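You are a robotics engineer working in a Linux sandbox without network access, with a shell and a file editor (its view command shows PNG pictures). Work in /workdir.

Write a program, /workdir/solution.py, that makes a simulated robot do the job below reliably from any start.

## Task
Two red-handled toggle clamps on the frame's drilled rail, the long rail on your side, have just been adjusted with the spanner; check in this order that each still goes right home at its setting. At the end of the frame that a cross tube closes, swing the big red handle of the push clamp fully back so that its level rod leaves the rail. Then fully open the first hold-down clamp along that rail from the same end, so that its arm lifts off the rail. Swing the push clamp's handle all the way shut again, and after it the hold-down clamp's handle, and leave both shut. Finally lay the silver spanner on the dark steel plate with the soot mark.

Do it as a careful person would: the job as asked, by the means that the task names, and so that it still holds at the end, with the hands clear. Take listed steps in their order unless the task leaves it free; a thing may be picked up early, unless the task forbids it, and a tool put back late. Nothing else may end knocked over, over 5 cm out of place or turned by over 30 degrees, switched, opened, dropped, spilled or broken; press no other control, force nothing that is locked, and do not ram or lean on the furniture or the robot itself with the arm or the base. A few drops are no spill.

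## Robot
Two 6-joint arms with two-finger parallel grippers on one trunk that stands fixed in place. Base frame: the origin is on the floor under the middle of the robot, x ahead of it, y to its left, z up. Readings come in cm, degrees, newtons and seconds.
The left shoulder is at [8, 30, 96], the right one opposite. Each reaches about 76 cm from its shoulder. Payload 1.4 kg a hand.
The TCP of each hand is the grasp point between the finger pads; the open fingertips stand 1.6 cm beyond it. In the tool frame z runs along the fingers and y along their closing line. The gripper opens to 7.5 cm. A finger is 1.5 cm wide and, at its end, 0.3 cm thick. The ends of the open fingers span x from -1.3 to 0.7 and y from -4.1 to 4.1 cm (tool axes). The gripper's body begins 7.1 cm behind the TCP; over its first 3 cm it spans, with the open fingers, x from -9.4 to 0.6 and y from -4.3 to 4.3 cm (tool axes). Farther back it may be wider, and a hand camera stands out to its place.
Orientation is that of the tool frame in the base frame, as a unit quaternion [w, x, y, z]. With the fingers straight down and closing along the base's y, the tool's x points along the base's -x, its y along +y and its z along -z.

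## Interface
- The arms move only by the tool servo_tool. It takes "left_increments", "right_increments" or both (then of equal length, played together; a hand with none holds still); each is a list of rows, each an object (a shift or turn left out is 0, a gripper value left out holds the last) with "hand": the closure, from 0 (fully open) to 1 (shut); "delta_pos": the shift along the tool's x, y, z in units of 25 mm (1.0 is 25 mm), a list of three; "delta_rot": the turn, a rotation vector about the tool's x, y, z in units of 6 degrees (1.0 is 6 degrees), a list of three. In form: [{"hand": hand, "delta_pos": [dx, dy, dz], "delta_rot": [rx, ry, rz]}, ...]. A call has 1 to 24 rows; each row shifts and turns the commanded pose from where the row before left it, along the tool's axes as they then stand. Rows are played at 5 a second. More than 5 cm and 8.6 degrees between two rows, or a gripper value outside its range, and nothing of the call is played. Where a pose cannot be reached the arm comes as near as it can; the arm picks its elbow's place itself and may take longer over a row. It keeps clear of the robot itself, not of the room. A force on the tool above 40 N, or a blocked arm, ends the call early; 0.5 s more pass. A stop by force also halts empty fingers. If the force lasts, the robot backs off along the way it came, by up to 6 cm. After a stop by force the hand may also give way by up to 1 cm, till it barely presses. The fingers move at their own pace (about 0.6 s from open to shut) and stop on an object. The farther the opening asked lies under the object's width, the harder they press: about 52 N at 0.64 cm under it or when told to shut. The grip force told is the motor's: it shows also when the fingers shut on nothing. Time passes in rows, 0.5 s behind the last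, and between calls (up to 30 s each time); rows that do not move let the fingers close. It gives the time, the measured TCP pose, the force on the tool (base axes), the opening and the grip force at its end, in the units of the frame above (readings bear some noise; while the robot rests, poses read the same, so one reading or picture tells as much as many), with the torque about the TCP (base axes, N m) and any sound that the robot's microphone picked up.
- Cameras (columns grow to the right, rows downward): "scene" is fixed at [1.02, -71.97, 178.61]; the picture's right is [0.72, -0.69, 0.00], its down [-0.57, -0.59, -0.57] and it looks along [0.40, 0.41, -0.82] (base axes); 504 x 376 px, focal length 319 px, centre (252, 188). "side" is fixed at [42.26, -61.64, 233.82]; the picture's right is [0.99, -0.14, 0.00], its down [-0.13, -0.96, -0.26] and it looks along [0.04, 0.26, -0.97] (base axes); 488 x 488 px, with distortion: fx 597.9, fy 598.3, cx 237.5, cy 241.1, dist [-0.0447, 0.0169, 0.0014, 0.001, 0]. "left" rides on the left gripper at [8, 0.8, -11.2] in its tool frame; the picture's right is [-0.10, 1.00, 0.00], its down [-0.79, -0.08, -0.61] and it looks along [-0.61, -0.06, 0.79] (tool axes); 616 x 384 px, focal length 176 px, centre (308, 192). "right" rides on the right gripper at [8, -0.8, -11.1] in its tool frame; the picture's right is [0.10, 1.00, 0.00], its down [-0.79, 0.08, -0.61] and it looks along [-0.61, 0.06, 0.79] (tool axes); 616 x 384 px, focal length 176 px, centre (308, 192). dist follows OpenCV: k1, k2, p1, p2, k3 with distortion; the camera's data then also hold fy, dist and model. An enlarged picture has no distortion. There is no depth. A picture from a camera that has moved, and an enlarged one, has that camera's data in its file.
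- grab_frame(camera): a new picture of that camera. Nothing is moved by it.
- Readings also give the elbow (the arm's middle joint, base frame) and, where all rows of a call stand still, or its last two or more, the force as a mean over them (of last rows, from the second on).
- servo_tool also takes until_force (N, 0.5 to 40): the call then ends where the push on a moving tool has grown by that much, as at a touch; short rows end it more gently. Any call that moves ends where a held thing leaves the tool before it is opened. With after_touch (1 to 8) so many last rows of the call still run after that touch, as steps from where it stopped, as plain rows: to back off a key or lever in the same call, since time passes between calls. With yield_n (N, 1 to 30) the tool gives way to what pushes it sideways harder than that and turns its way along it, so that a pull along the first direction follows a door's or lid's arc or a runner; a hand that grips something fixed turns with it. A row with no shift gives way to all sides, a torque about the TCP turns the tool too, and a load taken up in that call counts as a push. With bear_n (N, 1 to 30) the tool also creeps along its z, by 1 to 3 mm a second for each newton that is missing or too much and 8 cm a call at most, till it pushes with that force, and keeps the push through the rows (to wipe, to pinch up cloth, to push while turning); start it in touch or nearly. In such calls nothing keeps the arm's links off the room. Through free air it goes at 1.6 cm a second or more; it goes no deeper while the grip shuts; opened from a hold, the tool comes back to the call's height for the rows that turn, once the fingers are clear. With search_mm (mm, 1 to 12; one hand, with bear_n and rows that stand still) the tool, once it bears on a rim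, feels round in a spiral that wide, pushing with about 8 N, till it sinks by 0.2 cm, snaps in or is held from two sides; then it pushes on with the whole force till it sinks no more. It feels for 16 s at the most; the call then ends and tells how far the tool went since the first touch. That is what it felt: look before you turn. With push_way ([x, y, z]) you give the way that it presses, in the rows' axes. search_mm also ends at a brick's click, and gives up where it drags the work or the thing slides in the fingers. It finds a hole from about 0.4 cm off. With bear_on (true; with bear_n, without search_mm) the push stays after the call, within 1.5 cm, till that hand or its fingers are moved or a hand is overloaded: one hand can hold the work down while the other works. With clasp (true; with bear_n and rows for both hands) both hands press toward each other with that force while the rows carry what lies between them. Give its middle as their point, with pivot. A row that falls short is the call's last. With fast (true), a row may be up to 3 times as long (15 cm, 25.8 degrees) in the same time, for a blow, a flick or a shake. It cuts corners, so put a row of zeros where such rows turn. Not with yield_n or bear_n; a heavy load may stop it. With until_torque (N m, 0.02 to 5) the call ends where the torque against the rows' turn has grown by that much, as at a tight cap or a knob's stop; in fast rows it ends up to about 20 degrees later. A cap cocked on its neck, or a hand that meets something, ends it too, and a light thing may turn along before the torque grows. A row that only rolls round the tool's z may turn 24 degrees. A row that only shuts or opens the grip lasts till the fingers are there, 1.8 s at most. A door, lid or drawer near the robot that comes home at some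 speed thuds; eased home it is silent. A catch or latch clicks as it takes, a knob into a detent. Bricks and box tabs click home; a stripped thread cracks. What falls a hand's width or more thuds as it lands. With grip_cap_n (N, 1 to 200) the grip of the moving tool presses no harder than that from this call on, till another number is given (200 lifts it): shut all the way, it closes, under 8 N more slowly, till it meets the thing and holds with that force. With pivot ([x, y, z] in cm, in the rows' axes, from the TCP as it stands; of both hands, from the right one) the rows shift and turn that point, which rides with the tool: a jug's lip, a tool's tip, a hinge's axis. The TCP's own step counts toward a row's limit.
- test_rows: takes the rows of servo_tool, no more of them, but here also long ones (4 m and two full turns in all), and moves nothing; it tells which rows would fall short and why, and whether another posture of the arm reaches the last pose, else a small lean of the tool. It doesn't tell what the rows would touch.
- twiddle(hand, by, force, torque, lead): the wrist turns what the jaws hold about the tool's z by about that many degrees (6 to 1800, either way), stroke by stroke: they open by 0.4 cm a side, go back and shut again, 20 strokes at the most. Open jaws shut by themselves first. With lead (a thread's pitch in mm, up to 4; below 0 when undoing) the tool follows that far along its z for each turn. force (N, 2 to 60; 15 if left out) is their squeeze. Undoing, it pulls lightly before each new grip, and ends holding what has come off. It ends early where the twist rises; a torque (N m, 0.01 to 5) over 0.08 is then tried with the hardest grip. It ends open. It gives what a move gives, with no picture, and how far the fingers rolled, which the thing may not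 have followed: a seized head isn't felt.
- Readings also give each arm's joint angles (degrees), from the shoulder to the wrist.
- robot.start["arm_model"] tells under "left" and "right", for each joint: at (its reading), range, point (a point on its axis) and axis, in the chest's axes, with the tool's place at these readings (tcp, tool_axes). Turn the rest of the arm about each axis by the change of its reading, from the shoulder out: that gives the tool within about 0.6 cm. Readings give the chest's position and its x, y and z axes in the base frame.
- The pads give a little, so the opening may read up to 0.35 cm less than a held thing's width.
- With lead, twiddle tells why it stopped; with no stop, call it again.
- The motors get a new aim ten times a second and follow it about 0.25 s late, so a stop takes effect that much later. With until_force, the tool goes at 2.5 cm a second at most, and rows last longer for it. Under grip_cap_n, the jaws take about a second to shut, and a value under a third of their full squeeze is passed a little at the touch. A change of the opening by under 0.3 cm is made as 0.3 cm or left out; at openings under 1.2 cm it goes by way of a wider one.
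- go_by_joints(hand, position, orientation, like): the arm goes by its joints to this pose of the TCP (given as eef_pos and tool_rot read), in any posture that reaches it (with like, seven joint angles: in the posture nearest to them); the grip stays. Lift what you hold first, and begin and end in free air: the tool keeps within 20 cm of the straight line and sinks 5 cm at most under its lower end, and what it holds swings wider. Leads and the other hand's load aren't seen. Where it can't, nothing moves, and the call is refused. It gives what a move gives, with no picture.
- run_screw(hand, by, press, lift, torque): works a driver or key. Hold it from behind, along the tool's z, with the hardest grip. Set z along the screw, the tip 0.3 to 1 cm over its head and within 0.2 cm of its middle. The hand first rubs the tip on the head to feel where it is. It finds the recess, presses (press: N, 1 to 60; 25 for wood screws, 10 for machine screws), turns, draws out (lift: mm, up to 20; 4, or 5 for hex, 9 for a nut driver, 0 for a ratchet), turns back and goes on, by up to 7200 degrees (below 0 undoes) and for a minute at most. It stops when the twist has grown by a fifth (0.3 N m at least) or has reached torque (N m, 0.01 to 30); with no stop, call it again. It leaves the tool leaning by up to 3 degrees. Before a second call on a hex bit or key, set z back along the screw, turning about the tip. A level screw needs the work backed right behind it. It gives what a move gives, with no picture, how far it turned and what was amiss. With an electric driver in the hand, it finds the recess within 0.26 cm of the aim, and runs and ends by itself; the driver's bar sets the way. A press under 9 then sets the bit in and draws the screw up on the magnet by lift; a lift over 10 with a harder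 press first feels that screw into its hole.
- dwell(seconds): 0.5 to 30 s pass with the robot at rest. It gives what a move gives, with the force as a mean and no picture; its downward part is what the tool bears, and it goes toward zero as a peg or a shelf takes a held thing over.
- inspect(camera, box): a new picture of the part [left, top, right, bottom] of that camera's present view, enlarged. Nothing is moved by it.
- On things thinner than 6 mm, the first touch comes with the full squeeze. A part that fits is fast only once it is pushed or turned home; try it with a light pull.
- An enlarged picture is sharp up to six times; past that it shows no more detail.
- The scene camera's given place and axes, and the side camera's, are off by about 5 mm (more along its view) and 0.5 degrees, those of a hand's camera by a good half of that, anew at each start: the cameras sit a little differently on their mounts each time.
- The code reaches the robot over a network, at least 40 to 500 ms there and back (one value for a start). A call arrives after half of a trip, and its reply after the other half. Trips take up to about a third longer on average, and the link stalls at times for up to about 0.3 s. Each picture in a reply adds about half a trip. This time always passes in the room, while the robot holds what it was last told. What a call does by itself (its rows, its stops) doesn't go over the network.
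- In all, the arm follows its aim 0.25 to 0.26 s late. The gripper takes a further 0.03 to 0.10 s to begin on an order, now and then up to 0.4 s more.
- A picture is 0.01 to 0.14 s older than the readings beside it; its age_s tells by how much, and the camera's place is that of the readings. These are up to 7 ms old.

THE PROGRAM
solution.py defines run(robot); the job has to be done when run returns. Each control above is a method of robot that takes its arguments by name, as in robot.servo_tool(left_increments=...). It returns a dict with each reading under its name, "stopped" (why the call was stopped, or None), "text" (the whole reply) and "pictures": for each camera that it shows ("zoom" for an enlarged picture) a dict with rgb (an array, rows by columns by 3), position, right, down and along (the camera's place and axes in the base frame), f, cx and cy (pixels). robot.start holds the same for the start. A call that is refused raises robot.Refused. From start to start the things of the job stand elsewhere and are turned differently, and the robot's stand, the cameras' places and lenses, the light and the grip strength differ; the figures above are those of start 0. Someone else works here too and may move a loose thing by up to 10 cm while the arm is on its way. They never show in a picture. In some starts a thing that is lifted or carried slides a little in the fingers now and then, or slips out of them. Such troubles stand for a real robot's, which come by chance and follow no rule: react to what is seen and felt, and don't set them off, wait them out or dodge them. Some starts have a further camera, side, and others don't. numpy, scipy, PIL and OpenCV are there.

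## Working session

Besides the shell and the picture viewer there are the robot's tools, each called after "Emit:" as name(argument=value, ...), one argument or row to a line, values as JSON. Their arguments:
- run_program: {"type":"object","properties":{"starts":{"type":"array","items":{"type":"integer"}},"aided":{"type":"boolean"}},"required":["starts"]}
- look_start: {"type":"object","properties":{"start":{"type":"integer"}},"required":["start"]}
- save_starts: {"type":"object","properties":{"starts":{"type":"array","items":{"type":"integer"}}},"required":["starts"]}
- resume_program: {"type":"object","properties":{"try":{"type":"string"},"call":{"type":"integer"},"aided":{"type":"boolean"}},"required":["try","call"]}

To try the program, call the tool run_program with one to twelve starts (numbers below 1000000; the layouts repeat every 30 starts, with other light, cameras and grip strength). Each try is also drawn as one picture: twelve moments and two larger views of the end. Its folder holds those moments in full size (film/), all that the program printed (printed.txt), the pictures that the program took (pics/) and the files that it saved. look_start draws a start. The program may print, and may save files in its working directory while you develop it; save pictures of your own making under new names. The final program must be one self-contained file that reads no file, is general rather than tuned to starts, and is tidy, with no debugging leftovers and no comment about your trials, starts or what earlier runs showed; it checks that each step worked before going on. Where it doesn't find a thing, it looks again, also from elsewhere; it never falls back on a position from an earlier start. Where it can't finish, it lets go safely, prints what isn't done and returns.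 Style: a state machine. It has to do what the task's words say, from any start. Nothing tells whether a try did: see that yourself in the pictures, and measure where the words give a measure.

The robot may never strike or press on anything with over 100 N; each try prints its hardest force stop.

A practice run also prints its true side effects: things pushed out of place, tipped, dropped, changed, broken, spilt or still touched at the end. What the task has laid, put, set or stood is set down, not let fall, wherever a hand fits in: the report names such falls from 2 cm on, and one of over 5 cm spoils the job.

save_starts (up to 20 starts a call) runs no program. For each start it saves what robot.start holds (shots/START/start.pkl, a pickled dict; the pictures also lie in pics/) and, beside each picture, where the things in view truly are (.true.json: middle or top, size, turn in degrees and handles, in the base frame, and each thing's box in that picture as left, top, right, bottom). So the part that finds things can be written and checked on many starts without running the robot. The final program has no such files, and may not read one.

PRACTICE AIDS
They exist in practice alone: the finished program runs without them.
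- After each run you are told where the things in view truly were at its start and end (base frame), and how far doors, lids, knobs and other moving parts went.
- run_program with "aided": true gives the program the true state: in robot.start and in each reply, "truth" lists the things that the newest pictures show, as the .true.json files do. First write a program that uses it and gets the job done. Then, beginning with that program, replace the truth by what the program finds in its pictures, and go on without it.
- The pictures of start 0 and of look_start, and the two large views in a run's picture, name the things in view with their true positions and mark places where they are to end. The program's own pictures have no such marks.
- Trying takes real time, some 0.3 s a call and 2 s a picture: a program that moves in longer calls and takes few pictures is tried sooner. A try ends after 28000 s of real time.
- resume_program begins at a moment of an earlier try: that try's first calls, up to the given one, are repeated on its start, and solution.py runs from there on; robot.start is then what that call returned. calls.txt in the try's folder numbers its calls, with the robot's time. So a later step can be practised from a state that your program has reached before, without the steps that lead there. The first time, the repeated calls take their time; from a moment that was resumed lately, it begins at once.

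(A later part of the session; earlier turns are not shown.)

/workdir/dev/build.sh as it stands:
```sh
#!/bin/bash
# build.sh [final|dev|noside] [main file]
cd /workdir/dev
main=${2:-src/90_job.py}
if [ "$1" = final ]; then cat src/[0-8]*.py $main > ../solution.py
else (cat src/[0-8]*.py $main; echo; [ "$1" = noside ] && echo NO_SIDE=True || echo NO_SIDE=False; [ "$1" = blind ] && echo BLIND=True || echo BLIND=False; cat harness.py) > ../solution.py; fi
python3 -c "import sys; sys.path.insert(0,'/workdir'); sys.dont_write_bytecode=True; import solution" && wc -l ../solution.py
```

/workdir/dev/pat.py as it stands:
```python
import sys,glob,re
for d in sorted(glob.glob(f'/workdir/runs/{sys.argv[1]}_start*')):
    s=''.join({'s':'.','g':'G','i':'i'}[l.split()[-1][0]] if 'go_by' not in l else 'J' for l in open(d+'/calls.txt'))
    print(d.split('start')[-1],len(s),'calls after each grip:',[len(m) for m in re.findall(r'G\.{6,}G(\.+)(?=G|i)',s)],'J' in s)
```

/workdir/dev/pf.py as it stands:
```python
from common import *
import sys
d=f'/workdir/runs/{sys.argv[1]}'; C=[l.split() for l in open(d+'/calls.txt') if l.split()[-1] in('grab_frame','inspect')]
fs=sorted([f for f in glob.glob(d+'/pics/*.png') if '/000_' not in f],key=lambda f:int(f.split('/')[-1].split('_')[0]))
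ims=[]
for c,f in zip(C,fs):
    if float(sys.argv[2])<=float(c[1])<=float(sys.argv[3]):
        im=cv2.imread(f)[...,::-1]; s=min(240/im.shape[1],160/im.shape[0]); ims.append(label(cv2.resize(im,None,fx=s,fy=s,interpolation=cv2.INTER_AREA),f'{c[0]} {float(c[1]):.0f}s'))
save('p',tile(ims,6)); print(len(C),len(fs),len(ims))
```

View /workdir/runs/032_start123021/film.png

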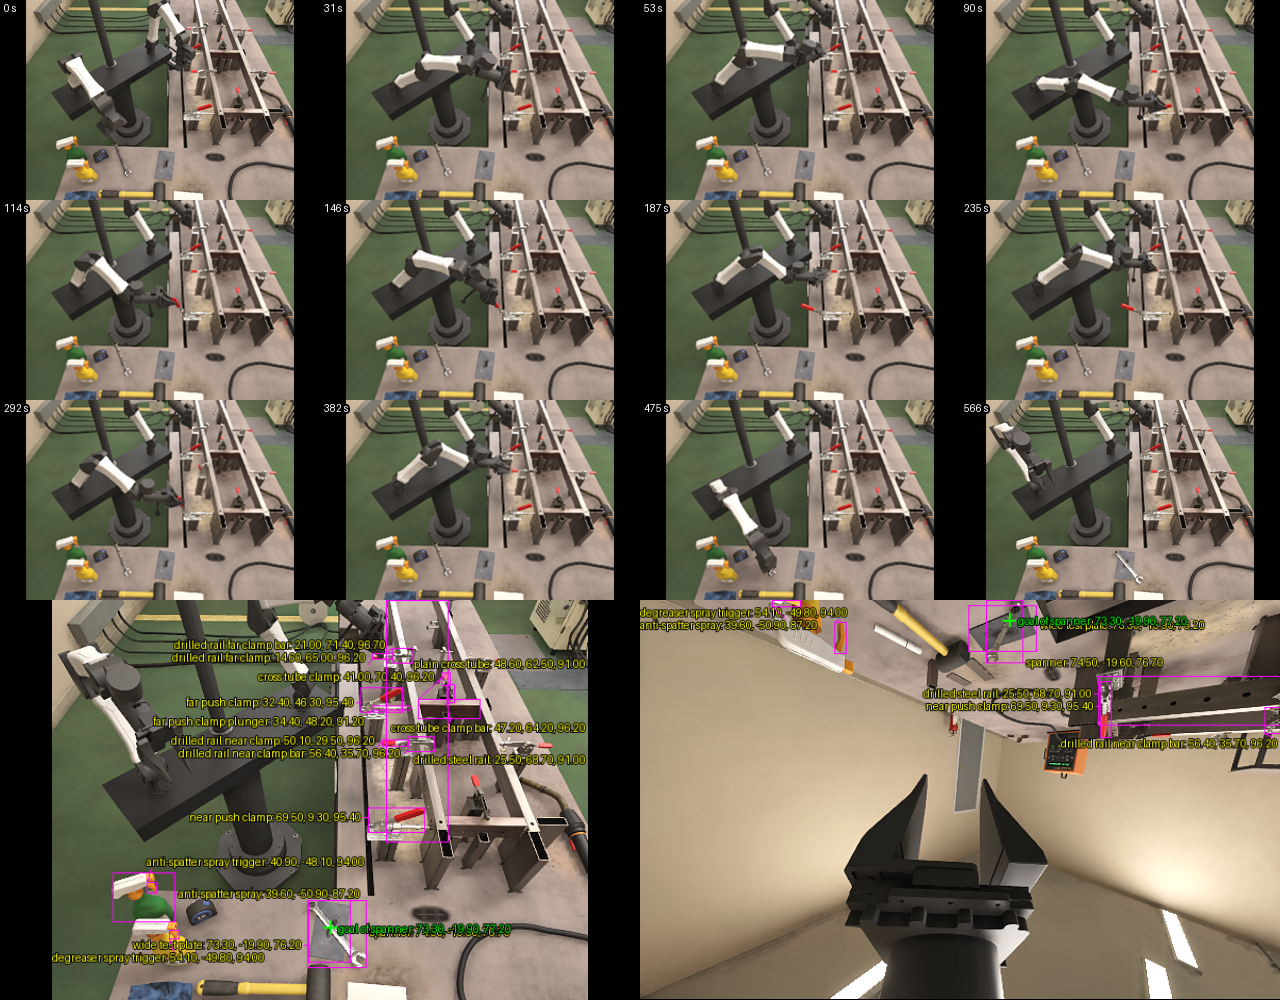

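Emit:
run_program(
  starts=[150000,153001,156002,159004,162007,165008,168010,171011,174012,177014],
)

```text
start 150000: the program ran to its end; ended at 1279 s after 552 calls; force stops 0; side effects: none; picture: runs/033_start150000/film.png
truly, at the start (base frame, cm): near push clamp middle [65.7, -32.6, 95.4], turned to -0.0 degrees (shut 0.0, open 115.0); drilled rail near clamp middle [66.3, -4.6, 96.2], turned to -0.0 degrees (shut 0.0, open 62.0); spanner middle [22.7, -53.3, 76.4], turned 79.0 degrees; wide test plate middle [67.5, -46.3, 76.2], turned -32.0 degrees; far push clamp middle [65.7, 19.8, 95.4], turned to -0.0 degrees (shut 0.0, open 115.0); near push clamp plunger middle [68.4, -32.6, 91.2], slid to 0.04 (shut 0.0, open 3.0); far push clamp plunger middle [68.4, 19.8, 91.2], slid to 0.04 (shut 0.0, open 3.0); drilled rail far clamp middle [66.3, 45.6, 96.2], turned to -0.0 degrees (shut 0.0, open 62.0); tape measure middle [13.0, -53.0, 79.3], turned 30.0 degrees; drilled steel rail middle [76.6, 40.5, 91.0], turned 0.0 degrees; drilled rail far clamp bar middle [75.4, 45.6, 96.7], turned to 0.0 degrees (shut 0.0, open 90.0); anti-spatter spray trigger middle [4.9, -53.0, 94.0], turned to -0.0 degrees (shut 0.0, open 20.0); rubber mallet middle [32.0, -71.0, 78.9], turned 0.0 degrees; degreaser spray trigger middle [13.1, -63.5, 94.0], turned to -0.0 degrees (shut 0.0, open 20.0); drilled rail near clamp bar middle [75.1, -4.6, 96.2], turned to 0.0 degrees (shut 0.0, open 90.0)
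truly, at the end (base frame, cm): near push clamp middle [65.7, -32.6, 95.4], turned to -0.0 degrees (shut 0.0, open 115.0); drilled rail near clamp middle [66.3, -4.6, 96.2], turned to -0.0 degrees (shut 0.0, open 62.0); spanner middle [22.7, -53.3, 76.4], turned 79.0 degrees; wide test plate middle [67.5, -46.3, 76.2], turned -32.0 degrees; degreaser spray trigger middle [13.1, -63.5, 94.0], turned to -0.0 degrees (shut 0.0, open 20.0); anti-spatter spray trigger middle [4.9, -53.0, 94.0], turned to -0.0 degrees (shut 0.0, open 20.0); degreaser spray middle [10.0, -63.5, 87.2], turned -180.0 degrees; anti-spatter spray middle [2.0, -54.0, 87.2], turned -160.0 degrees; tape measure middle [13.0, -53.0, 79.3], turned 30.0 degrees; drilled rail far clamp middle [66.3, 45.6, 96.2], turned to -0.0 degrees (shut 0.0, open 62.0); shop rag middle [7.2, -77.7, 76.3], its own corners [[0.0, -85.7, 76.3], [14.8, -84.8, 76.3], [14.2, -70.1, 76.6], [-0.5, -70.9, 76.3]], 100% lying open
truly, parts that move: near push clamp turns from 0 (shut) to 115 (open) degrees: -0 at the start, -0 to 115 on the way, -0 at the end; drilled rail near clamp turns from 0 (shut) to 62 (open) degrees: -0 at the start, -0 to 62 on the way, -0 at the end; far push clamp turns from 0 (shut) to 115 (open) degrees: -0 at the start, -0 to -0 on the way, -0 at the end; near push clamp plunger slides from 0 (shut) to 30 (open) mm: 0.4 at the start, 0.4 to 30 on the way, 0.4 at the end; far push clamp plunger slides from 0 (shut) to 30 (open) mm: 0.4 at the start, 0.4 to 0.4 on the way, 0.4 at the end; drilled rail far clamp turns from 0 (shut) to 62 (open) degrees: -0 at the start, -0 to -0 on the way, -0 at the end; drilled rail far clamp bar turns from 0 (shut) to 90 (open) degrees: 0 at the start, 0 to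 0 on the way, 0 at the end; anti-spatter spray trigger turns from 0 (shut) to 20 (open) degrees: -0 at the start, -0 to -0 on the way, -0 at the end
Not done: laying the spanner on the plate; taking the hands away

start 153001: the program ran to its end; ended at 404 s after 242 calls; force stops 0; side effects: none; picture: runs/033_start153001/film.png
truly, at the start (base frame, cm): near push clamp middle [65.7, -27.6, 95.4], turned to -0.0 degrees (shut 0.0, open 115.0); drilled rail near clamp middle [66.3, 0.4, 96.2], turned to -0.0 degrees (shut 0.0, open 62.0); spanner middle [45.3, -43.8, 76.5], turned 4.0 degrees; wide test plate middle [69.8, -49.4, 76.2], turned -101.0 degrees; far push clamp middle [65.7, 24.8, 95.4], turned to -0.0 degrees (shut 0.0, open 115.0); near push clamp plunger middle [68.4, -27.6, 91.2], slid to 0.04 (shut 0.0, open 3.0); far push clamp plunger middle [68.4, 24.8, 91.2], slid to 0.04 (shut 0.0, open 3.0); tape measure middle [13.0, -48.0, 79.3], turned 30.0 degrees; drilled rail far clamp middle [66.3, 50.6, 96.2], turned to -0.0 degrees (shut 0.0, open 62.0); rubber mallet middle [32.0, -66.0, 78.9], turned 0.0 degrees; degreaser spray trigger middle [13.1, -58.5, 94.0], turned to -0.0 degrees (shut 0.0, open 20.0); anti-spatter spray trigger middle [4.9, -48.0, 94.0], turned to -0.0 degrees (shut 0.0, open 20.0); drilled steel rail middle [76.6, 45.5, 91.0], turned 0.0 degrees; drilled rail far clamp bar middle [75.4, 50.6, 96.7], turned to 0.0 degrees (shut 0.0, open 90.0); degreaser spray middle [10.0, -58.5, 87.2], turned -180.0 degrees; long flat bar middle [59.0, -66.0, 76.3], turned -3.0 degrees
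truly, at the end (base frame, cm): near push clamp middle [65.7, -27.6, 95.4], turned to -0.0 degrees (shut 0.0, open 115.0); drilled rail near clamp middle [66.3, 0.4, 96.2], turned to -0.0 degrees (shut 0.0, open 62.0); spanner middle [70.1, -49.6, 76.7], turned 1.0 degrees; wide test plate middle [69.8, -49.4, 76.2], turned -100.0 degrees; anti-spatter spray trigger middle [4.9, -48.0, 94.0], turned to -0.0 degrees (shut 0.0, open 20.0); degreaser spray trigger middle [13.1, -58.5, 94.0], turned to -0.0 degrees (shut 0.0, open 20.0); drilled rail far clamp middle [66.3, 50.6, 96.2], turned to -0.0 degrees (shut 0.0, open 62.0); near push clamp plunger middle [68.4, -27.6, 91.2], slid to 0.04 (shut 0.0, open 3.0); far push clamp middle [65.7, 24.8, 95.4], turned to -0.0 degrees (shut 0.0, open 115.0); tape measure middle [13.0, -48.0, 79.3], turned 30.0 degrees
truly, parts that move: near push clamp turns from 0 (shut) to 115 (open) degrees: -0 at the start, -0 to 115 on the way, -0 at the end; drilled rail near clamp turns from 0 (shut) to 62 (open) degrees: -0 at the start, -0 to 62 on the way, -0 at the end; far push clamp turns from 0 (shut) to 115 (open) degrees: -0 at the start, -0 to -0 on the way, -0 at the end; near push clamp plunger slides from 0 (shut) to 30 (open) mm: 0.4 at the start, 0.4 to 30 on the way, 0.4 at the end; far push clamp plunger slides from 0 (shut) to 30 (open) mm: 0.4 at the start, 0.4 to 0.4 on the way, 0.4 at the end; drilled rail far clamp turns from 0 (shut) to 62 (open) degrees: -0 at the start, -0 to -0 on the way, -0 at the end; degreaser spray trigger turns from 0 (shut) to 20 (open) degrees: -0 at the start, -0 to -0 on the way, -0 at the end; anti-spatter spray trigger turns from 0 (shut) to 20 (open) degrees: -0 at the start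, -0 to -0 on the way, -0 at the end
Both clamps were opened fully and are shut again; the spanner lies on the plate.

start 156002: the program ran to its end; ended at 467 s after 263 calls; force stops 0; side effects: none; picture: runs/033_start156002/film.png
truly, at the start (base frame, cm): near push clamp middle [65.7, -27.6, 95.4], turned to -0.0 degrees (shut 0.0, open 115.0); drilled rail near clamp middle [66.3, 0.4, 96.2], turned to -0.0 degrees (shut 0.0, open 62.0); spanner middle [38.3, -52.0, 76.5], turned -168.0 degrees; wide test plate middle [56.8, -47.6, 76.2], turned 97.0 degrees; far push clamp middle [65.7, 24.8, 95.4], turned to -0.0 degrees (shut 0.0, open 115.0); near push clamp plunger middle [68.4, -27.6, 91.2], slid to 0.04 (shut 0.0, open 3.0); far push clamp plunger middle [68.4, 24.8, 91.2], slid to 0.04 (shut 0.0, open 3.0); tape measure middle [13.0, -48.0, 79.3], turned 30.0 degrees; drilled rail far clamp middle [66.3, 50.6, 96.2], turned to -0.0 degrees (shut 0.0, open 62.0); rubber mallet middle [32.0, -66.0, 78.9], turned 0.0 degrees; degreaser spray trigger middle [13.1, -58.5, 94.0], turned to -0.0 degrees (shut 0.0, open 20.0); anti-spatter spray trigger middle [4.9, -48.0, 94.0], turned to -0.0 degrees (shut 0.0, open 20.0); drilled steel rail middle [76.6, 45.5, 91.0], turned 0.0 degrees; drilled rail far clamp bar middle [75.4, 50.6, 96.7], turned to 0.0 degrees (shut 0.0, open 90.0); degreaser spray middle [10.0, -58.5, 87.2], turned -180.0 degrees; long flat bar middle [59.0, -66.0, 76.3], turned -3.0 degrees
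truly, at the end (base frame, cm): near push clamp middle [65.7, -27.6, 95.4], turned to -0.0 degrees (shut 0.0, open 115.0); drilled rail near clamp middle [66.3, 0.4, 96.2], turned to -0.0 degrees (shut 0.0, open 62.0); spanner middle [56.9, -48.0, 76.8], turned -93.0 degrees; wide test plate middle [56.8, -47.6, 76.2], turned 97.0 degrees; degreaser spray trigger middle [13.1, -58.5, 94.0], turned to -0.0 degrees (shut 0.0, open 20.0); anti-spatter spray trigger middle [4.9, -48.0, 94.0], turned to -0.0 degrees (shut 0.0, open 20.0); drilled rail far clamp middle [66.3, 50.6, 96.2], turned to -0.0 degrees (shut 0.0, open 62.0); tape measure middle [13.0, -48.0, 79.3], turned 30.0 degrees; near push clamp plunger middle [68.4, -27.6, 91.2], slid to 0.04 (shut 0.0, open 3.0); degreaser spray middle [10.0, -58.5, 87.2], turned -180.0 degrees; far push clamp middle [65.7, 24.8, 95.4], turned to -0.0 degrees (shut 0.0, open 115.0)
truly, parts that move: near push clamp turns from 0 (shut) to 115 (open) degrees: -0 at the start, -0 to 115 on the way, -0 at the end; drilled rail near clamp turns from 0 (shut) to 62 (open) degrees: -0 at the start, -0 to 62 on the way, -0 at the end; far push clamp turns from 0 (shut) to 115 (open) degrees: -0 at the start, -0 to -0 on the way, -0 at the end; near push clamp plunger slides from 0 (shut) to 30 (open) mm: 0.4 at the start, 0.4 to 30 on the way, 0.4 at the end; far push clamp plunger slides from 0 (shut) to 30 (open) mm: 0.4 at the start, 0.4 to 0.4 on the way, 0.4 at the end; drilled rail far clamp turns from 0 (shut) to 62 (open) degrees: -0 at the start, -0 to -0 on the way, -0 at the end; degreaser spray trigger turns from 0 (shut) to 20 (open) degrees: -0 at the start, -0 to -0 on the way, -0 at the end; anti-spatter spray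 trigger turns from 0 (shut) to 20 (open) degrees: -0 at the start, -0 to -0 on the way, -0 at the end
Both clamps were opened fully and are shut again; the spanner lies on the plate.

start 159004: the program ran to its end; ended at 370 s after 246 calls; force stops 0; side effects: none; picture: runs/033_start159004/film.png
truly, at the start (base frame, cm): near push clamp middle [60.7, -32.6, 95.4], turned to -0.0 degrees (shut 0.0, open 115.0); drilled rail near clamp middle [61.3, -4.6, 96.2], turned to -0.0 degrees (shut 0.0, open 62.0); spanner middle [21.0, -52.7, 76.3], turned -114.0 degrees; wide test plate middle [45.0, -52.0, 76.2], turned 148.0 degrees; near push clamp plunger middle [63.4, -32.6, 91.2], slid to 0.04 (shut 0.0, open 3.0); far push clamp middle [60.7, 19.8, 95.4], turned to -0.0 degrees (shut 0.0, open 115.0); far push clamp plunger middle [63.4, 19.8, 91.2], slid to 0.04 (shut 0.0, open 3.0); drilled rail far clamp middle [61.3, 45.6, 96.2], turned to -0.0 degrees (shut 0.0, open 62.0); drilled steel rail middle [71.6, 40.5, 91.0], turned 0.0 degrees; drilled rail far clamp bar middle [70.4, 45.6, 96.7], turned to 0.0 degrees (shut 0.0, open 90.0); tape measure middle [8.0, -53.0, 79.3], turned 30.0 degrees; drilled rail near clamp bar middle [70.1, -4.6, 96.2], turned to 0.0 degrees (shut 0.0, open 90.0); rubber mallet middle [27.0, -71.0, 78.9], turned 0.0 degrees; end tube clamp bar middle [83.0, -30.0, 96.2], turned to 0.0 degrees (shut 0.0, open 90.0); cross tube clamp middle [83.8, 30.8, 96.2], turned to -0.0 degrees (shut 0.0, open 62.0); end tube clamp middle [83.0, -21.2, 96.2], turned to -0.0 degrees (shut 0.0, open 62.0)
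truly, at the end (base frame, cm): near push clamp middle [60.7, -32.6, 95.4], turned to -0.0 degrees (shut 0.0, open 115.0); drilled rail near clamp middle [61.3, -4.6, 96.2], turned to -0.0 degrees (shut 0.0, open 62.0); spanner middle [45.4, -52.2, 76.8], turned -43.0 degrees; wide test plate middle [45.0, -52.0, 76.2], turned 148.0 degrees; drilled rail far clamp middle [61.3, 45.6, 96.2], turned to -0.0 degrees (shut 0.0, open 62.0); near push clamp plunger middle [63.4, -32.6, 91.2], slid to 0.04 (shut 0.0, open 3.0); far push clamp middle [60.7, 19.8, 95.4], turned to -0.0 degrees (shut 0.0, open 115.0); drilled rail far clamp bar middle [70.4, 45.6, 96.7], turned to 0.0 degrees (shut 0.0, open 90.0)
truly, parts that move: near push clamp turns from 0 (shut) to 115 (open) degrees: -0 at the start, -0 to 115 on the way, -0 at the end; drilled rail near clamp turns from 0 (shut) to 62 (open) degrees: -0 at the start, -0 to 62 on the way, -0 at the end; near push clamp plunger slides from 0 (shut) to 30 (open) mm: 0.4 at the start, 0.4 to 30 on the way, 0.4 at the end; far push clamp turns from 0 (shut) to 115 (open) degrees: -0 at the start, -0 to -0 on the way, -0 at the end; far push clamp plunger slides from 0 (shut) to 30 (open) mm: 0.4 at the start, 0.4 to 0.4 on the way, 0.4 at the end; drilled rail far clamp turns from 0 (shut) to 62 (open) degrees: -0 at the start, -0 to -0 on the way, -0 at the end; drilled rail far clamp bar turns from 0 (shut) to 90 (open) degrees: 0 at the start, 0 to 0 on the way, 0 at the end; drilled rail near clamp bar turns from 0 (shut) to 90 (open) degrees: 0 at the start, 0 to 90 on the way, 0 at the end
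Both clamps were opened fully and are shut again; the spanner lies on the plate.

start 162007: the program ran to its end; ended at 437 s after 274 calls; force stops 0; side effects: none; picture: runs/033_start162007/film.png
truly, at the start (base frame, cm): near push clamp middle [55.7, -27.6, 95.4], turned to -0.0 degrees (shut 0.0, open 115.0); drilled rail near clamp middle [56.3, 0.4, 96.2], turned to -0.0 degrees (shut 0.0, open 62.0); spanner middle [31.6, -47.7, 76.3], turned -110.0 degrees; wide test plate middle [59.3, -44.3, 76.2], turned 97.0 degrees; far push clamp middle [55.7, 24.8, 95.4], turned to -0.0 degrees (shut 0.0, open 115.0); near push clamp plunger middle [58.4, -27.6, 91.2], slid to 0.04 (shut 0.0, open 3.0); far push clamp plunger middle [58.4, 24.8, 91.2], slid to 0.04 (shut 0.0, open 3.0); drilled rail far clamp middle [56.3, 50.6, 96.2], turned to -0.0 degrees (shut 0.0, open 62.0); drilled steel rail middle [66.6, 45.5, 91.0], turned 0.0 degrees; drilled rail far clamp bar middle [65.4, 50.6, 96.7], turned to 0.0 degrees (shut 0.0, open 90.0); rubber mallet middle [22.0, -66.0, 78.9], turned 0.0 degrees; long flat bar middle [49.0, -66.0, 76.3], turned -3.0 degrees; plain cross tube middle [78.6, 24.8, 91.0], turned 0.0 degrees; end tube clamp bar middle [78.0, -25.0, 96.2], turned to 0.0 degrees (shut 0.0, open 90.0); drilled rail near clamp bar middle [65.1, 0.4, 96.2], turned to 0.0 degrees (shut 0.0, open 90.0); end tube clamp middle [78.0, -16.2, 96.2], turned to -0.0 degrees (shut 0.0, open 62.0)
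truly, at the end (base frame, cm): near push clamp middle [55.7, -27.6, 95.4], turned to -0.0 degrees (shut 0.0, open 115.0); drilled rail near clamp middle [56.3, 0.4, 96.2], turned to -0.0 degrees (shut 0.0, open 62.0); spanner middle [59.2, -44.4, 76.7], turned -43.0 degrees; wide test plate middle [59.3, -44.3, 76.2], turned 97.0 degrees; degreaser spray trigger middle [3.1, -58.5, 94.0], turned to -0.0 degrees (shut 0.0, open 20.0); drilled rail far clamp middle [56.3, 50.6, 96.2], turned to -0.0 degrees (shut 0.0, open 62.0); anti-spatter spray trigger middle [-5.1, -48.0, 94.0], turned to -0.0 degrees (shut 0.0, open 20.0); far push clamp middle [55.7, 24.8, 95.4], turned to -0.0 degrees (shut 0.0, open 115.0); rubber mallet middle [22.0, -66.0, 78.9], turned 0.0 degrees; drilled rail far clamp bar middle [65.4, 50.6, 96.7], turned to 0.0 degrees (shut 0.0, open 90.0); degreaser spray middle [0.0, -58.5, 87.2], turned -180.0 degrees; far push clamp plunger middle [58.4, 24.8, 91.2], slid to 0.04 (shut 0.0, open 3.0); tape measure middle [3.0, -48.0, 79.3], turned 30.0 degrees; drilled steel rail middle [66.6, 45.6, 91.0], turned 0.0 degrees; anti-spatter spray middle [-8.0, -49.0, 87.2], turned -160.0 degrees
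truly, parts that move: near push clamp turns from 0 (shut) to 115 (open) degrees: -0 at the start, -0 to 115 on the way, -0 at the end; drilled rail near clamp turns from 0 (shut) to 62 (open) degrees: -0 at the start, -0 to 62 on the way, -0 at the end; far push clamp turns from 0 (shut) to 115 (open) degrees: -0 at the start, -0 to -0 on the way, -0 at the end; near push clamp plunger slides from 0 (shut) to 30 (open) mm: 0.4 at the start, 0.4 to 30 on the way, 0.4 at the end; far push clamp plunger slides from 0 (shut) to 30 (open) mm: 0.4 at the start, 0.4 to 0.4 on the way, 0.4 at the end; drilled rail far clamp turns from 0 (shut) to 62 (open) degrees: -0 at the start, -0 to -0 on the way, -0 at the end; drilled rail far clamp bar turns from 0 (shut) to 90 (open) degrees: 0 at the start, 0 to 0 on the way, 0 at the end; end tube clamp bar turns from 0 (shut) to 90 (open) degrees: 0 at the start, 0 to 0 on the way, 0 at the end
Both clamps were opened fully and are shut again; the spanner lies on the plate.

start 165008: the program ran to its end; ended at 350 s after 249 calls; force stops 1, the hardest at 40 N; side effects: none; picture: runs/033_start165008/film.png
truly, at the start (base frame, cm): near push clamp middle [65.7, -27.6, 95.4], turned to -0.0 degrees (shut 0.0, open 115.0); drilled rail near clamp middle [66.3, 0.4, 96.2], turned to -0.0 degrees (shut 0.0, open 62.0); spanner middle [48.7, -48.6, 76.5], turned 119.0 degrees; wide test plate middle [65.2, -44.1, 76.2], turned -91.0 degrees; far push clamp middle [65.7, 24.8, 95.4], turned to -0.0 degrees (shut 0.0, open 115.0); near push clamp plunger middle [68.4, -27.6, 91.2], slid to 0.04 (shut 0.0, open 3.0); far push clamp plunger middle [68.4, 24.8, 91.2], slid to 0.04 (shut 0.0, open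 3.0); tape measure middle [13.0, -48.0, 79.3], turned 30.0 degrees; drilled rail far clamp middle [66.3, 50.6, 96.2], turned to -0.0 degrees (shut 0.0, open 62.0); rubber mallet middle [32.0, -66.0, 78.9], turned 0.0 degrees; degreaser spray trigger middle [13.1, -58.5, 94.0], turned to -0.0 degrees (shut 0.0, open 20.0); anti-spatter spray trigger middle [4.9, -48.0, 94.0], turned to -0.0 degrees (shut 0.0, open 20.0); drilled steel rail middle [76.6, 45.5, 91.0], turned 0.0 degrees; degreaser spray middle [10.0, -58.5, 87.2], turned -180.0 degrees; drilled rail far clamp bar middle [75.4, 50.6, 96.7], turned to 0.0 degrees (shut 0.0, open 90.0); long flat bar middle [59.0, -66.0, 76.3], turned -3.0 degrees
truly, at the end (base frame, cm): near push clamp middle [65.7, -27.6, 95.4], turned to -0.0 degrees (shut 0.0, open 115.0); drilled rail near clamp middle [66.3, 0.4, 96.2], turned to -0.0 degrees (shut 0.0, open 62.0); spanner middle [65.4, -44.2, 76.7], turned 140.0 degrees; wide test plate middle [65.2, -44.1, 76.2], turned -91.0 degrees; anti-spatter spray trigger middle [4.9, -48.0, 94.0], turned to -0.0 degrees (shut 0.0, open 20.0); degreaser spray trigger middle [13.1, -58.5, 94.0], turned to -0.0 degrees (shut 0.0, open 20.0); near push clamp plunger middle [68.4, -27.6, 91.2], slid to 0.04 (shut 0.0, open 3.0); drilled rail far clamp middle [66.3, 50.6, 96.2], turned to -0.0 degrees (shut 0.0, open 62.0); tape measure middle [13.0, -48.0, 79.3], turned 30.0 degrees; far push clamp middle [65.7, 24.8, 95.4], turned to -0.0 degrees (shut 0.0, open 115.0)
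truly, parts that move: near push clamp turns from 0 (shut) to 115 (open) degrees: -0 at the start, -0 to 115 on the way, -0 at the end; drilled rail near clamp turns from 0 (shut) to 62 (open) degrees: -0 at the start, -0 to 62 on the way, -0 at the end; far push clamp turns from 0 (shut) to 115 (open) degrees: -0 at the start, -0 to -0 on the way, -0 at the end; near push clamp plunger slides from 0 (shut) to 30 (open) mm: 0.4 at the start, 0.4 to 30 on the way, 0.4 at the end; far push clamp plunger slides from 0 (shut) to 30 (open) mm: 0.4 at the start, 0.4 to 0.4 on the way, 0.4 at the end; drilled rail far clamp turns from 0 (shut) to 62 (open) degrees: -0 at the start, -0 to -0 on the way, -0 at the end; degreaser spray trigger turns from 0 (shut) to 20 (open) degrees: -0 at the start, -0 to -0 on the way, -0 at the end; anti-spatter spray trigger turns from 0 (shut) to 20 (open) degrees: -0 at the start, -0 to -0 on the way, -0 at the end
Both clamps were opened fully and are shut again; the spanner lies on the plate.

start 168010: the program ran to its end; ended at 432 s after 258 calls; force stops 0; side effects: none; picture: runs/033_start168010/film.png
truly, at the start (base frame, cm): near push clamp middle [65.7, -32.6, 95.4], turned to -0.0 degrees (shut 0.0, open 115.0); drilled rail near clamp middle [66.3, -4.6, 96.2], turned to -0.0 degrees (shut 0.0, open 62.0); spanner middle [30.8, -53.0, 76.4], turned 89.0 degrees; wide test plate middle [49.5, -55.4, 76.2], turned -85.0 degrees; far push clamp middle [65.7, 19.8, 95.4], turned to -0.0 degrees (shut 0.0, open 115.0); near push clamp plunger middle [68.4, -32.6, 91.2], slid to 0.04 (shut 0.0, open 3.0); far push clamp plunger middle [68.4, 19.8, 91.2], slid to 0.04 (shut 0.0, open 3.0);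 drilled rail far clamp middle [66.3, 45.6, 96.2], turned to -0.0 degrees (shut 0.0, open 62.0); tape measure middle [13.0, -53.0, 79.3], turned 30.0 degrees; drilled steel rail middle [76.6, 40.5, 91.0], turned 0.0 degrees; drilled rail far clamp bar middle [75.4, 45.6, 96.7], turned to 0.0 degrees (shut 0.0, open 90.0); anti-spatter spray trigger middle [4.9, -53.0, 94.0], turned to -0.0 degrees (shut 0.0, open 20.0); rubber mallet middle [32.0, -71.0, 78.9], turned 0.0 degrees; degreaser spray trigger middle [13.1, -63.5, 94.0], turned to -0.0 degrees (shut 0.0, open 20.0); drilled rail near clamp bar middle [75.1, -4.6, 96.2], turned to 0.0 degrees (shut 0.0, open 90.0)
truly, at the end (base frame, cm): near push clamp middle [65.7, -32.6, 95.4], turned to -0.0 degrees (shut 0.0, open 115.0); drilled rail near clamp middle [66.3, -4.6, 96.2], turned to -0.0 degrees (shut 0.0, open 62.0); spanner middle [49.7, -55.4, 76.7], turned 104.0 degrees; wide test plate middle [49.4, -55.4, 76.2], turned -85.0 degrees; degreaser spray trigger middle [13.1, -63.5, 94.0], turned to -0.0 degrees (shut 0.0, open 20.0); anti-spatter spray trigger middle [4.9, -53.0, 94.0], turned to -0.0 degrees (shut 0.0, open 20.0); degreaser spray middle [10.0, -63.5, 87.2], turned -180.0 degrees; tape measure middle [13.0, -53.0, 79.3], turned 30.0 degrees; anti-spatter spray middle [2.0, -54.0, 87.2], turned -160.0 degrees; drilled rail far clamp middle [66.3, 45.6, 96.2], turned to -0.0 degrees (shut 0.0, open 62.0); rubber mallet middle [32.0, -71.0, 78.9], turned 0.0 degrees
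truly, parts that move: near push clamp turns from 0 (shut) to 115 (open) degrees: -0 at the start, -0 to 115 on the way, -0 at the end; drilled rail near clamp turns from 0 (shut) to 62 (open) degrees: -0 at the start, -0 to 62 on the way, -0 at the end; far push clamp turns from 0 (shut) to 115 (open) degrees: -0 at the start, -0 to -0 on the way, -0 at the end; near push clamp plunger slides from 0 (shut) to 30 (open) mm: 0.4 at the start, 0.4 to 30 on the way, 0.4 at the end; far push clamp plunger slides from 0 (shut) to 30 (open) mm: 0.4 at the start, 0.4 to 0.4 on the way, 0.4 at the end; drilled rail far clamp turns from 0 (shut) to 62 (open) degrees: -0 at the start, -0 to -0 on the way, -0 at the end; drilled rail far clamp bar turns from 0 (shut) to 90 (open) degrees: 0 at the start, 0 to 0 on the way, 0 at the end; anti-spatter spray trigger turns from 0 (shut) to 20 (open) degrees: -0 at the start, -0 to -0 on the way, -0 at the end
Both clamps were opened fully and are shut again; the spanner lies on the plate.

start 171011: the program ran to its end; ended at 439 s after 257 calls; force stops 0; side effects: none; picture: runs/033_start171011/film.png
truly, at the start (base frame, cm): near push clamp middle [55.7, -32.6, 95.4], turned to -0.0 degrees (shut 0.0, open 115.0); drilled rail near clamp middle [56.3, -4.6, 96.2], turned to -0.0 degrees (shut 0.0, open 62.0); spanner middle [18.2, -52.5, 76.5], turned -138.0 degrees; wide test plate middle [56.4, -59.8, 76.2], turned 7.0 degrees; rubber mallet middle [22.0, -71.0, 78.9], turned 0.0 degrees; degreaser spray trigger middle [3.1, -63.5, 94.0], turned to -0.0 degrees (shut 0.0, open 20.0); far push clamp middle [55.7, 19.8, 95.4], turned to -0.0 degrees (shut 0.0, open 115.0); tape measure middle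 [3.0, -53.0, 79.3], turned 30.0 degrees; degreaser spray middle [0.0, -63.5, 87.2], turned -180.0 degrees; far push clamp plunger middle [58.4, 19.8, 91.2], slid to 0.04 (shut 0.0, open 3.0); paint marker middle [23.0, -81.0, 76.9], turned 10.0 degrees; drilled rail far clamp middle [56.3, 45.6, 96.2], turned to -0.0 degrees (shut 0.0, open 62.0); anti-spatter spray trigger middle [-5.1, -53.0, 94.0], turned to -0.0 degrees (shut 0.0, open 20.0); square tube stub middle [36.5, -82.0, 80.0], turned 12.0 degrees; drilled steel rail middle [66.6, 40.5, 91.0], turned 0.0 degrees; anti-spatter spray middle [-8.0, -54.0, 87.2], turned -160.0 degrees
truly, at the end (base frame, cm): near push clamp middle [55.7, -32.6, 95.4], turned to -0.0 degrees (shut 0.0, open 115.0); drilled rail near clamp middle [56.3, -4.6, 96.2], turned to -0.0 degrees (shut 0.0, open 62.0); spanner middle [56.5, -60.3, 76.7], turned -11.0 degrees; wide test plate middle [56.4, -59.8, 76.2], turned 7.0 degrees; drilled rail far clamp middle [56.3, 45.6, 96.2], turned to -0.0 degrees (shut 0.0, open 62.0); near push clamp plunger middle [58.4, -32.6, 91.2], slid to 0.04 (shut 0.0, open 3.0); drilled rail far clamp bar middle [65.4, 45.6, 96.7], turned to 0.0 degrees (shut 0.0, open 90.0); far push clamp middle [55.7, 19.8, 95.4], turned to -0.0 degrees (shut 0.0, open 115.0); drilled steel rail middle [66.6, 40.6, 91.0], turned 0.0 degrees; far push clamp plunger middle [58.4, 19.8, 91.2], slid to 0.04 (shut 0.0, open 3.0)
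truly, parts that move: near push clamp turns from 0 (shut) to 115 (open) degrees: -0 at the start, -0 to 115 on the way, -0 at the end; drilled rail near clamp turns from 0 (shut) to 62 (open) degrees: -0 at the start, -0 to 62 on the way, -0 at the end; degreaser spray trigger turns from 0 (shut) to 20 (open) degrees: -0 at the start, -0 to -0 on the way, -0 at the end; far push clamp turns from 0 (shut) to 115 (open) degrees: -0 at the start, -0 to -0 on the way, -0 at the end; far push clamp plunger slides from 0 (shut) to 30 (open) mm: 0.4 at the start, 0.4 to 0.4 on the way, 0.4 at the end; drilled rail far clamp turns from 0 (shut) to 62 (open) degrees: -0 at the start, -0 to -0 on the way, -0 at the end; anti-spatter spray trigger turns from 0 (shut) to 20 (open) degrees: -0 at the start, -0 to -0 on the way, -0 at the end; drilled rail far clamp bar turns from 0 (shut) to 90 (open) degrees: 0 at the start, 0 to 0 on the way, 0 at the end
Both clamps were opened fully and are shut again; the spanner lies on the plate.

start 174012: the program ran to its end; ended at 378 s after 256 calls; force stops 0; side effects: none; picture: runs/033_start174012/film.png
truly, at the start (base frame, cm): near push clamp middle [60.7, -27.6, 95.4], turned to -0.0 degrees (shut 0.0, open 115.0); drilled rail near clamp middle [61.3, 0.4, 96.2], turned to -0.0 degrees (shut 0.0, open 62.0); spanner middle [30.8, -54.4, 76.5], turned -166.0 degrees; wide test plate middle [61.0, -41.4, 76.2], turned -111.0 degrees; far push clamp middle [60.7, 24.8, 95.4], turned to -0.0 degrees (shut 0.0, open 115.0); near push clamp plunger middle [63.4, -27.6, 91.2], slid to 0.04 (shut 0.0, open 3.0); far push clamp plunger middle [63.4, 24.8, 91.2], slid to 0.04 (shut 0.0, open 3.0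); drilled rail far clamp middle [61.3, 50.6, 96.2], turned to -0.0 degrees (shut 0.0, open 62.0); drilled steel rail middle [71.6, 45.5, 91.0], turned 0.0 degrees; tape measure middle [8.0, -48.0, 79.3], turned 30.0 degrees; rubber mallet middle [27.0, -66.0, 78.9], turned 0.0 degrees; drilled rail far clamp bar middle [70.4, 50.6, 96.7], turned to 0.0 degrees (shut 0.0, open 90.0); long flat bar middle [54.0, -66.0, 76.3], turned -3.0 degrees; degreaser spray trigger middle [8.1, -58.5, 94.0], turned to -0.0 degrees (shut 0.0, open 20.0); drilled rail near clamp bar middle [70.1, 0.4, 96.2], turned to 0.0 degrees (shut 0.0, open 90.0); anti-spatter spray trigger middle [-0.1, -48.0, 94.0], turned to -0.0 degrees (shut 0.0, open 20.0)
truly, at the end (base frame, cm): near push clamp middle [60.7, -27.6, 95.4], turned to -0.0 degrees (shut 0.0, open 115.0); drilled rail near clamp middle [61.3, 0.4, 96.2], turned to -0.0 degrees (shut 0.0, open 62.0); spanner middle [61.0, -41.7, 76.7], turned 169.0 degrees; wide test plate middle [61.0, -41.4, 76.2], turned -111.0 degrees; degreaser spray trigger middle [8.1, -58.5, 94.0], turned to -0.0 degrees (shut 0.0, open 20.0); anti-spatter spray trigger middle [-0.1, -48.0, 94.0], turned to -0.0 degrees (shut 0.0, open 20.0); degreaser spray middle [5.0, -58.5, 87.2], turned -180.0 degrees; drilled rail far clamp middle [61.3, 50.6, 96.2], turned to -0.0 degrees (shut 0.0, open 62.0); tape measure middle [8.0, -48.0, 79.3], turned 30.0 degrees; anti-spatter spray middle [-3.0, -49.0, 87.2], turned -160.0 degrees; rubber mallet middle [27.0, -66.0, 78.9], turned 0.0 degrees; far push clamp middle [60.7, 24.8, 95.4], turned to -0.0 degrees (shut 0.0, open 115.0)
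truly, parts that move: near push clamp turns from 0 (shut) to 115 (open) degrees: -0 at the start, -0 to 115 on the way, -0 at the end; drilled rail near clamp turns from 0 (shut) to 62 (open) degrees: -0 at the start, -0 to 62 on the way, -0 at the end; far push clamp turns from 0 (shut) to 115 (open) degrees: -0 at the start, -0 to -0 on the way, -0 at the end; near push clamp plunger slides from 0 (shut) to 30 (open) mm: 0.4 at the start, 0.4 to 30 on the way, 0.4 at the end; far push clamp plunger slides from 0 (shut) to 30 (open) mm: 0.4 at the start, 0.4 to 0.4 on the way, 0.4 at the end; drilled rail far clamp turns from 0 (shut) to 62 (open) degrees: -0 at the start, -0 to -0 on the way, -0 at the end; drilled rail far clamp bar turns from 0 (shut) to 90 (open) degrees: 0 at the start, 0 to 0 on the way, 0 at the end; degreaser spray trigger turns from 0 (shut) to 20 (open) degrees: -0 at the start, -0 to -0 on the way, -0 at the end
Both clamps were opened fully and are shut again; the spanner lies on the plate.

start 177014: the program ran to its end; ended at 473 s after 260 calls; force stops 1, the hardest at 40 N; side effects: none; picture: runs/033_start177014/film.png
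truly, at the start (base frame, cm): near push clamp middle [60.7, -27.6, 95.4], turned to -0.0 degrees (shut 0.0, open 115.0); drilled rail near clamp middle [61.3, 0.4, 96.2], turned to -0.0 degrees (shut 0.0, open 62.0); spanner middle [24.7, -47.7, 76.5], turned 37.0 degrees; wide test plate middle [63.8, -42.9, 76.2], turned 28.0 degrees; far push clamp middle [60.7, 24.8, 95.4], turned to -0.0 degrees (shut 0.0, open 115.0); near push clamp plunger middle [63.4, -27.6, 91.2], slid to 0.04 (shut 0.0, open 3.0); far push clamp plunger middle [63.4, 24.8, 91.2], slid to 0.04 (shut 0.0, open 3.0); drilled rail far clamp middle [61.3, 50.6, 96.2], turned to -0.0 degrees (shut 0.0, open 62.0); drilled steel rail middle [71.6, 45.5, 91.0], turned 0.0 degrees; rubber mallet middle [27.0, -66.0, 78.9], turned 0.0 degrees; tape measure middle [8.0, -48.0, 79.3], turned 30.0 degrees; drilled rail far clamp bar middle [70.4, 50.6, 96.7], turned to 0.0 degrees (shut 0.0, open 90.0); long flat bar middle [54.0, -66.0, 76.3], turned -3.0 degrees; degreaser spray trigger middle [8.1, -58.5, 94.0], turned to -0.0 degrees (shut 0.0, open 20.0); drilled rail near clamp bar middle [70.1, 0.4, 96.2], turned to 0.0 degrees (shut 0.0, open 90.0); plain cross tube middle [83.6, 24.8, 91.0], turned 0.0 degrees
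truly, at the end (base frame, cm): near push clamp middle [60.7, -27.6, 95.4], turned to -0.0 degrees (shut 0.0, open 115.0); drilled rail near clamp middle [61.3, 0.4, 96.2], turned to -0.0 degrees (shut 0.0, open 62.0); spanner middle [64.3, -42.8, 76.9], turned 179.0 degrees; wide test plate middle [63.8, -42.9, 76.2], turned 28.0 degrees; near push clamp plunger middle [63.4, -27.6, 91.2], slid to 0.04 (shut 0.0, open 3.0); drilled rail far clamp middle [61.3, 50.6, 96.2], turned to -0.0 degrees (shut 0.0, open 62.0); far push clamp middle [60.7, 24.8, 95.4], turned to -0.0 degrees (shut 0.0, open 115.0); degreaser spray trigger middle [8.1, -58.5, 94.0], turned to -0.0 degrees (shut 0.0, open 20.0)
truly, parts that move: near push clamp turns from 0 (shut) to 115 (open) degrees: -0 at the start, -0 to 115 on the way, -0 at the end; drilled rail near clamp turns from 0 (shut) to 62 (open) degrees: -0 at the start, -0 to 62 on the way, -0 at the end; far push clamp turns from 0 (shut) to 115 (open) degrees: -0 at the start, -0 to -0 on the way, -0 at the end; near push clamp plunger slides from 0 (shut) to 30 (open) mm: 0.4 at the start, 0.4 to 30 on the way, 0.4 at the end; far push clamp plunger slides from 0 (shut) to 30 (open) mm: 0.4 at the start, 0.4 to 0.4 on the way, 0.4 at the end; drilled rail far clamp turns from 0 (shut) to 62 (open) degrees: -0 at the start, -0 to -0 on the way, -0 at the end; drilled rail far clamp bar turns from 0 (shut) to 90 (open) degrees: 0 at the start, 0 to 0 on the way, 0 at the end; degreaser spray trigger turns from 0 (shut) to 20 (open) degrees: -0 at the start, -0 to -0 on the way, -0 at the end
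Both clamps were opened fully and are shut again; the spanner lies on the plate.
```

```bash
cd /workdir/dev; python3 pat.py 033; python3 -c "
print(''.join({'s':'.','g':'G','i':'i'}[l.split()[-1][0]] for l in open('../runs/033_start150000/calls.txt'))[185:330])"; sed -n 200p ../runs/033_start150000/calls.txt; python3 pf.py 033_start150000 350 490
```

```text
150000 552 calls after each grip: [] False
153001 242 calls after each grip: [14] False
156002 263 calls after each grip: [15] False
159004 246 calls after each grip: [17] False
162007 274 calls after each grip: [5, 16] False
165008 249 calls after each grip: [18] False
168010 258 calls after each grip: [15] False
171011 257 calls after each grip: [17] False
174012 256 calls after each grip: [17] False
177014 260 calls after each grip: [16] False
.................ii...Gi..............iiii..Giii...Gi...G..Giii...Gi...G..Giii...Gi...G..Giii...Gi..G..Giii.Gi..G.Giii.Gi...G..Giii...Gi..G..Giii
200 363.8 s servo_tool
214 214 21
```

View /workdir/v/p.png

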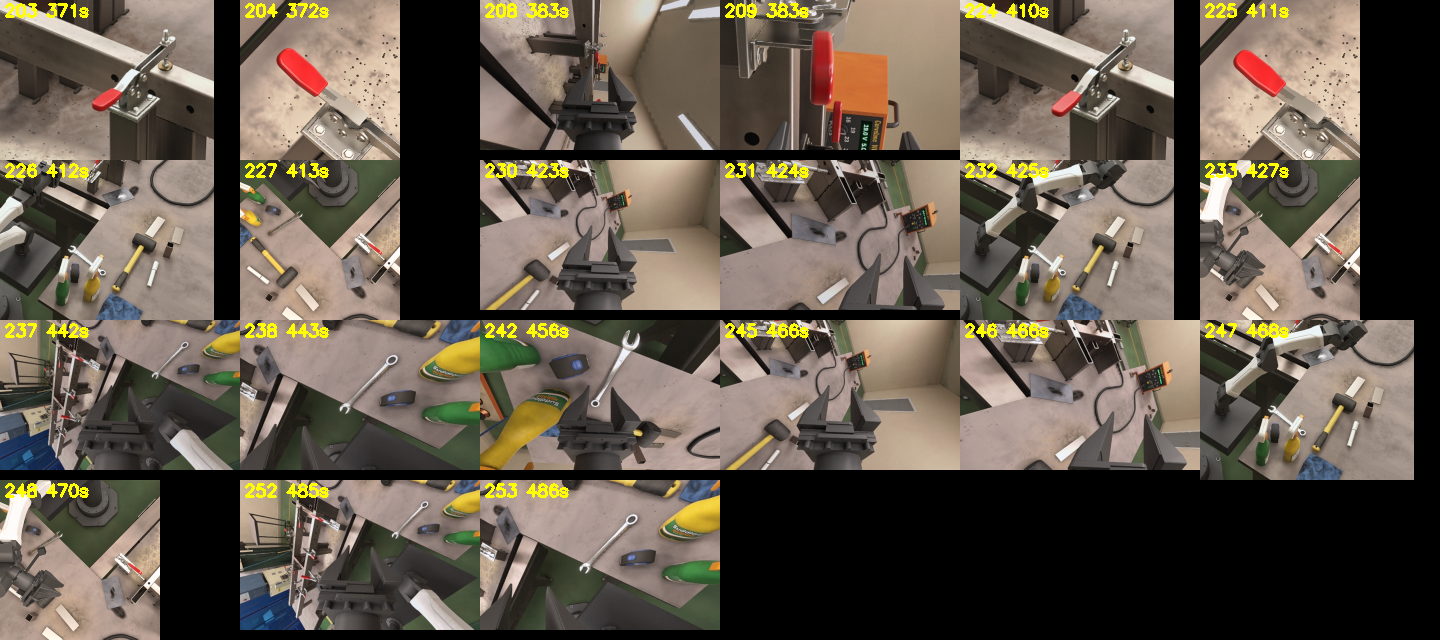

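```bash
cd /workdir/dev; ./build.sh dev; echo "MOST_VISITS[State.SURVEY_BENCH]=6" >> ../solution.py
```

```text
1546 ../solution.py
```

Emit:
run_program(
  starts=[150000],
  aided=true,
)

```text
start 150000: the program ran to its end; ended at 671 s after 323 calls; force stops 0; side effects: none; picture: runs/034_start150000/film.png
truly, at the start (base frame, cm): near push clamp middle [65.7, -32.6, 95.4], turned to -0.0 degrees (shut 0.0, open 115.0); drilled rail near clamp middle [66.3, -4.6, 96.2], turned to -0.0 degrees (shut 0.0, open 62.0); spanner middle [22.7, -53.3, 76.4], turned 79.0 degrees; wide test plate middle [67.5, -46.3, 76.2], turned -32.0 degrees; far push clamp middle [65.7, 19.8, 95.4], turned to -0.0 degrees (shut 0.0, open 115.0); near push clamp plunger middle [68.4, -32.6, 91.2], slid to 0.04 (shut 0.0, open 3.0); far push clamp plunger middle [68.4, 19.8, 91.2], slid to 0.04 (shut 0.0, open 3.0); drilled rail far clamp middle [66.3, 45.6, 96.2], turned to -0.0 degrees (shut 0.0, open 62.0); tape measure middle [13.0, -53.0, 79.3], turned 30.0 degrees; drilled steel rail middle [76.6, 40.5, 91.0], turned 0.0 degrees; drilled rail far clamp bar middle [75.4, 45.6, 96.7], turned to 0.0 degrees (shut 0.0, open 90.0); anti-spatter spray trigger middle [4.9, -53.0, 94.0], turned to -0.0 degrees (shut 0.0, open 20.0); rubber mallet middle [32.0, -71.0, 78.9], turned 0.0 degrees; degreaser spray trigger middle [13.1, -63.5, 94.0], turned to -0.0 degrees (shut 0.0, open 20.0); drilled rail near clamp bar middle [75.1, -4.6, 96.2], turned to 0.0 degrees (shut 0.0, open 90.0)
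truly, at the end (base frame, cm): near push clamp middle [65.7, -32.6, 95.4], turned to -0.0 degrees (shut 0.0, open 115.0); drilled rail near clamp middle [66.3, -4.6, 96.2], turned to -0.0 degrees (shut 0.0, open 62.0); spanner middle [22.7, -53.3, 76.4], turned 79.0 degrees; wide test plate middle [67.5, -46.3, 76.2], turned -32.0 degrees; degreaser spray trigger middle [13.1, -63.5, 94.0], turned to -0.0 degrees (shut 0.0, open 20.0); anti-spatter spray trigger middle [4.9, -53.0, 94.0], turned to -0.0 degrees (shut 0.0, open 20.0); degreaser spray middle [10.0, -63.5, 87.2], turned -180.0 degrees; anti-spatter spray middle [2.0, -54.0, 87.2], turned -160.0 degrees; tape measure middle [13.0, -53.0, 79.3], turned 30.0 degrees; drilled rail far clamp middle [66.3, 45.6, 96.2], turned to -0.0 degrees (shut 0.0, open 62.0); shop rag middle [7.2, -77.7, 76.3], its own corners [[0.0, -85.7, 76.3], [14.8, -84.8, 76.3], [14.2, -70.1, 76.6], [-0.5, -70.9, 76.3]], 100% lying open
truly, parts that move: near push clamp turns from 0 (shut) to 115 (open) degrees: -0 at the start, -0 to 115 on the way, -0 at the end; drilled rail near clamp turns from 0 (shut) to 62 (open) degrees: -0 at the start, -0 to 62 on the way, -0 at the end; far push clamp turns from 0 (shut) to 115 (open) degrees: -0 at the start, -0 to -0 on the way, -0 at the end; near push clamp plunger slides from 0 (shut) to 30 (open) mm: 0.4 at the start, 0.4 to 30 on the way, 0.4 at the end; far push clamp plunger slides from 0 (shut) to 30 (open) mm: 0.4 at the start, 0.4 to 0.4 on the way, 0.4 at the end; drilled rail far clamp turns from 0 (shut) to 62 (open) degrees: -0 at the start, -0 to -0 on the way, -0 at the end; drilled rail far clamp bar turns from 0 (shut) to 90 (open) degrees: 0 at the start, 0 to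 0 on the way, 0 at the end; anti-spatter spray trigger turns from 0 (shut) to 20 (open) degrees: -0 at the start, -0 to -0 on the way, -0 at the end
```

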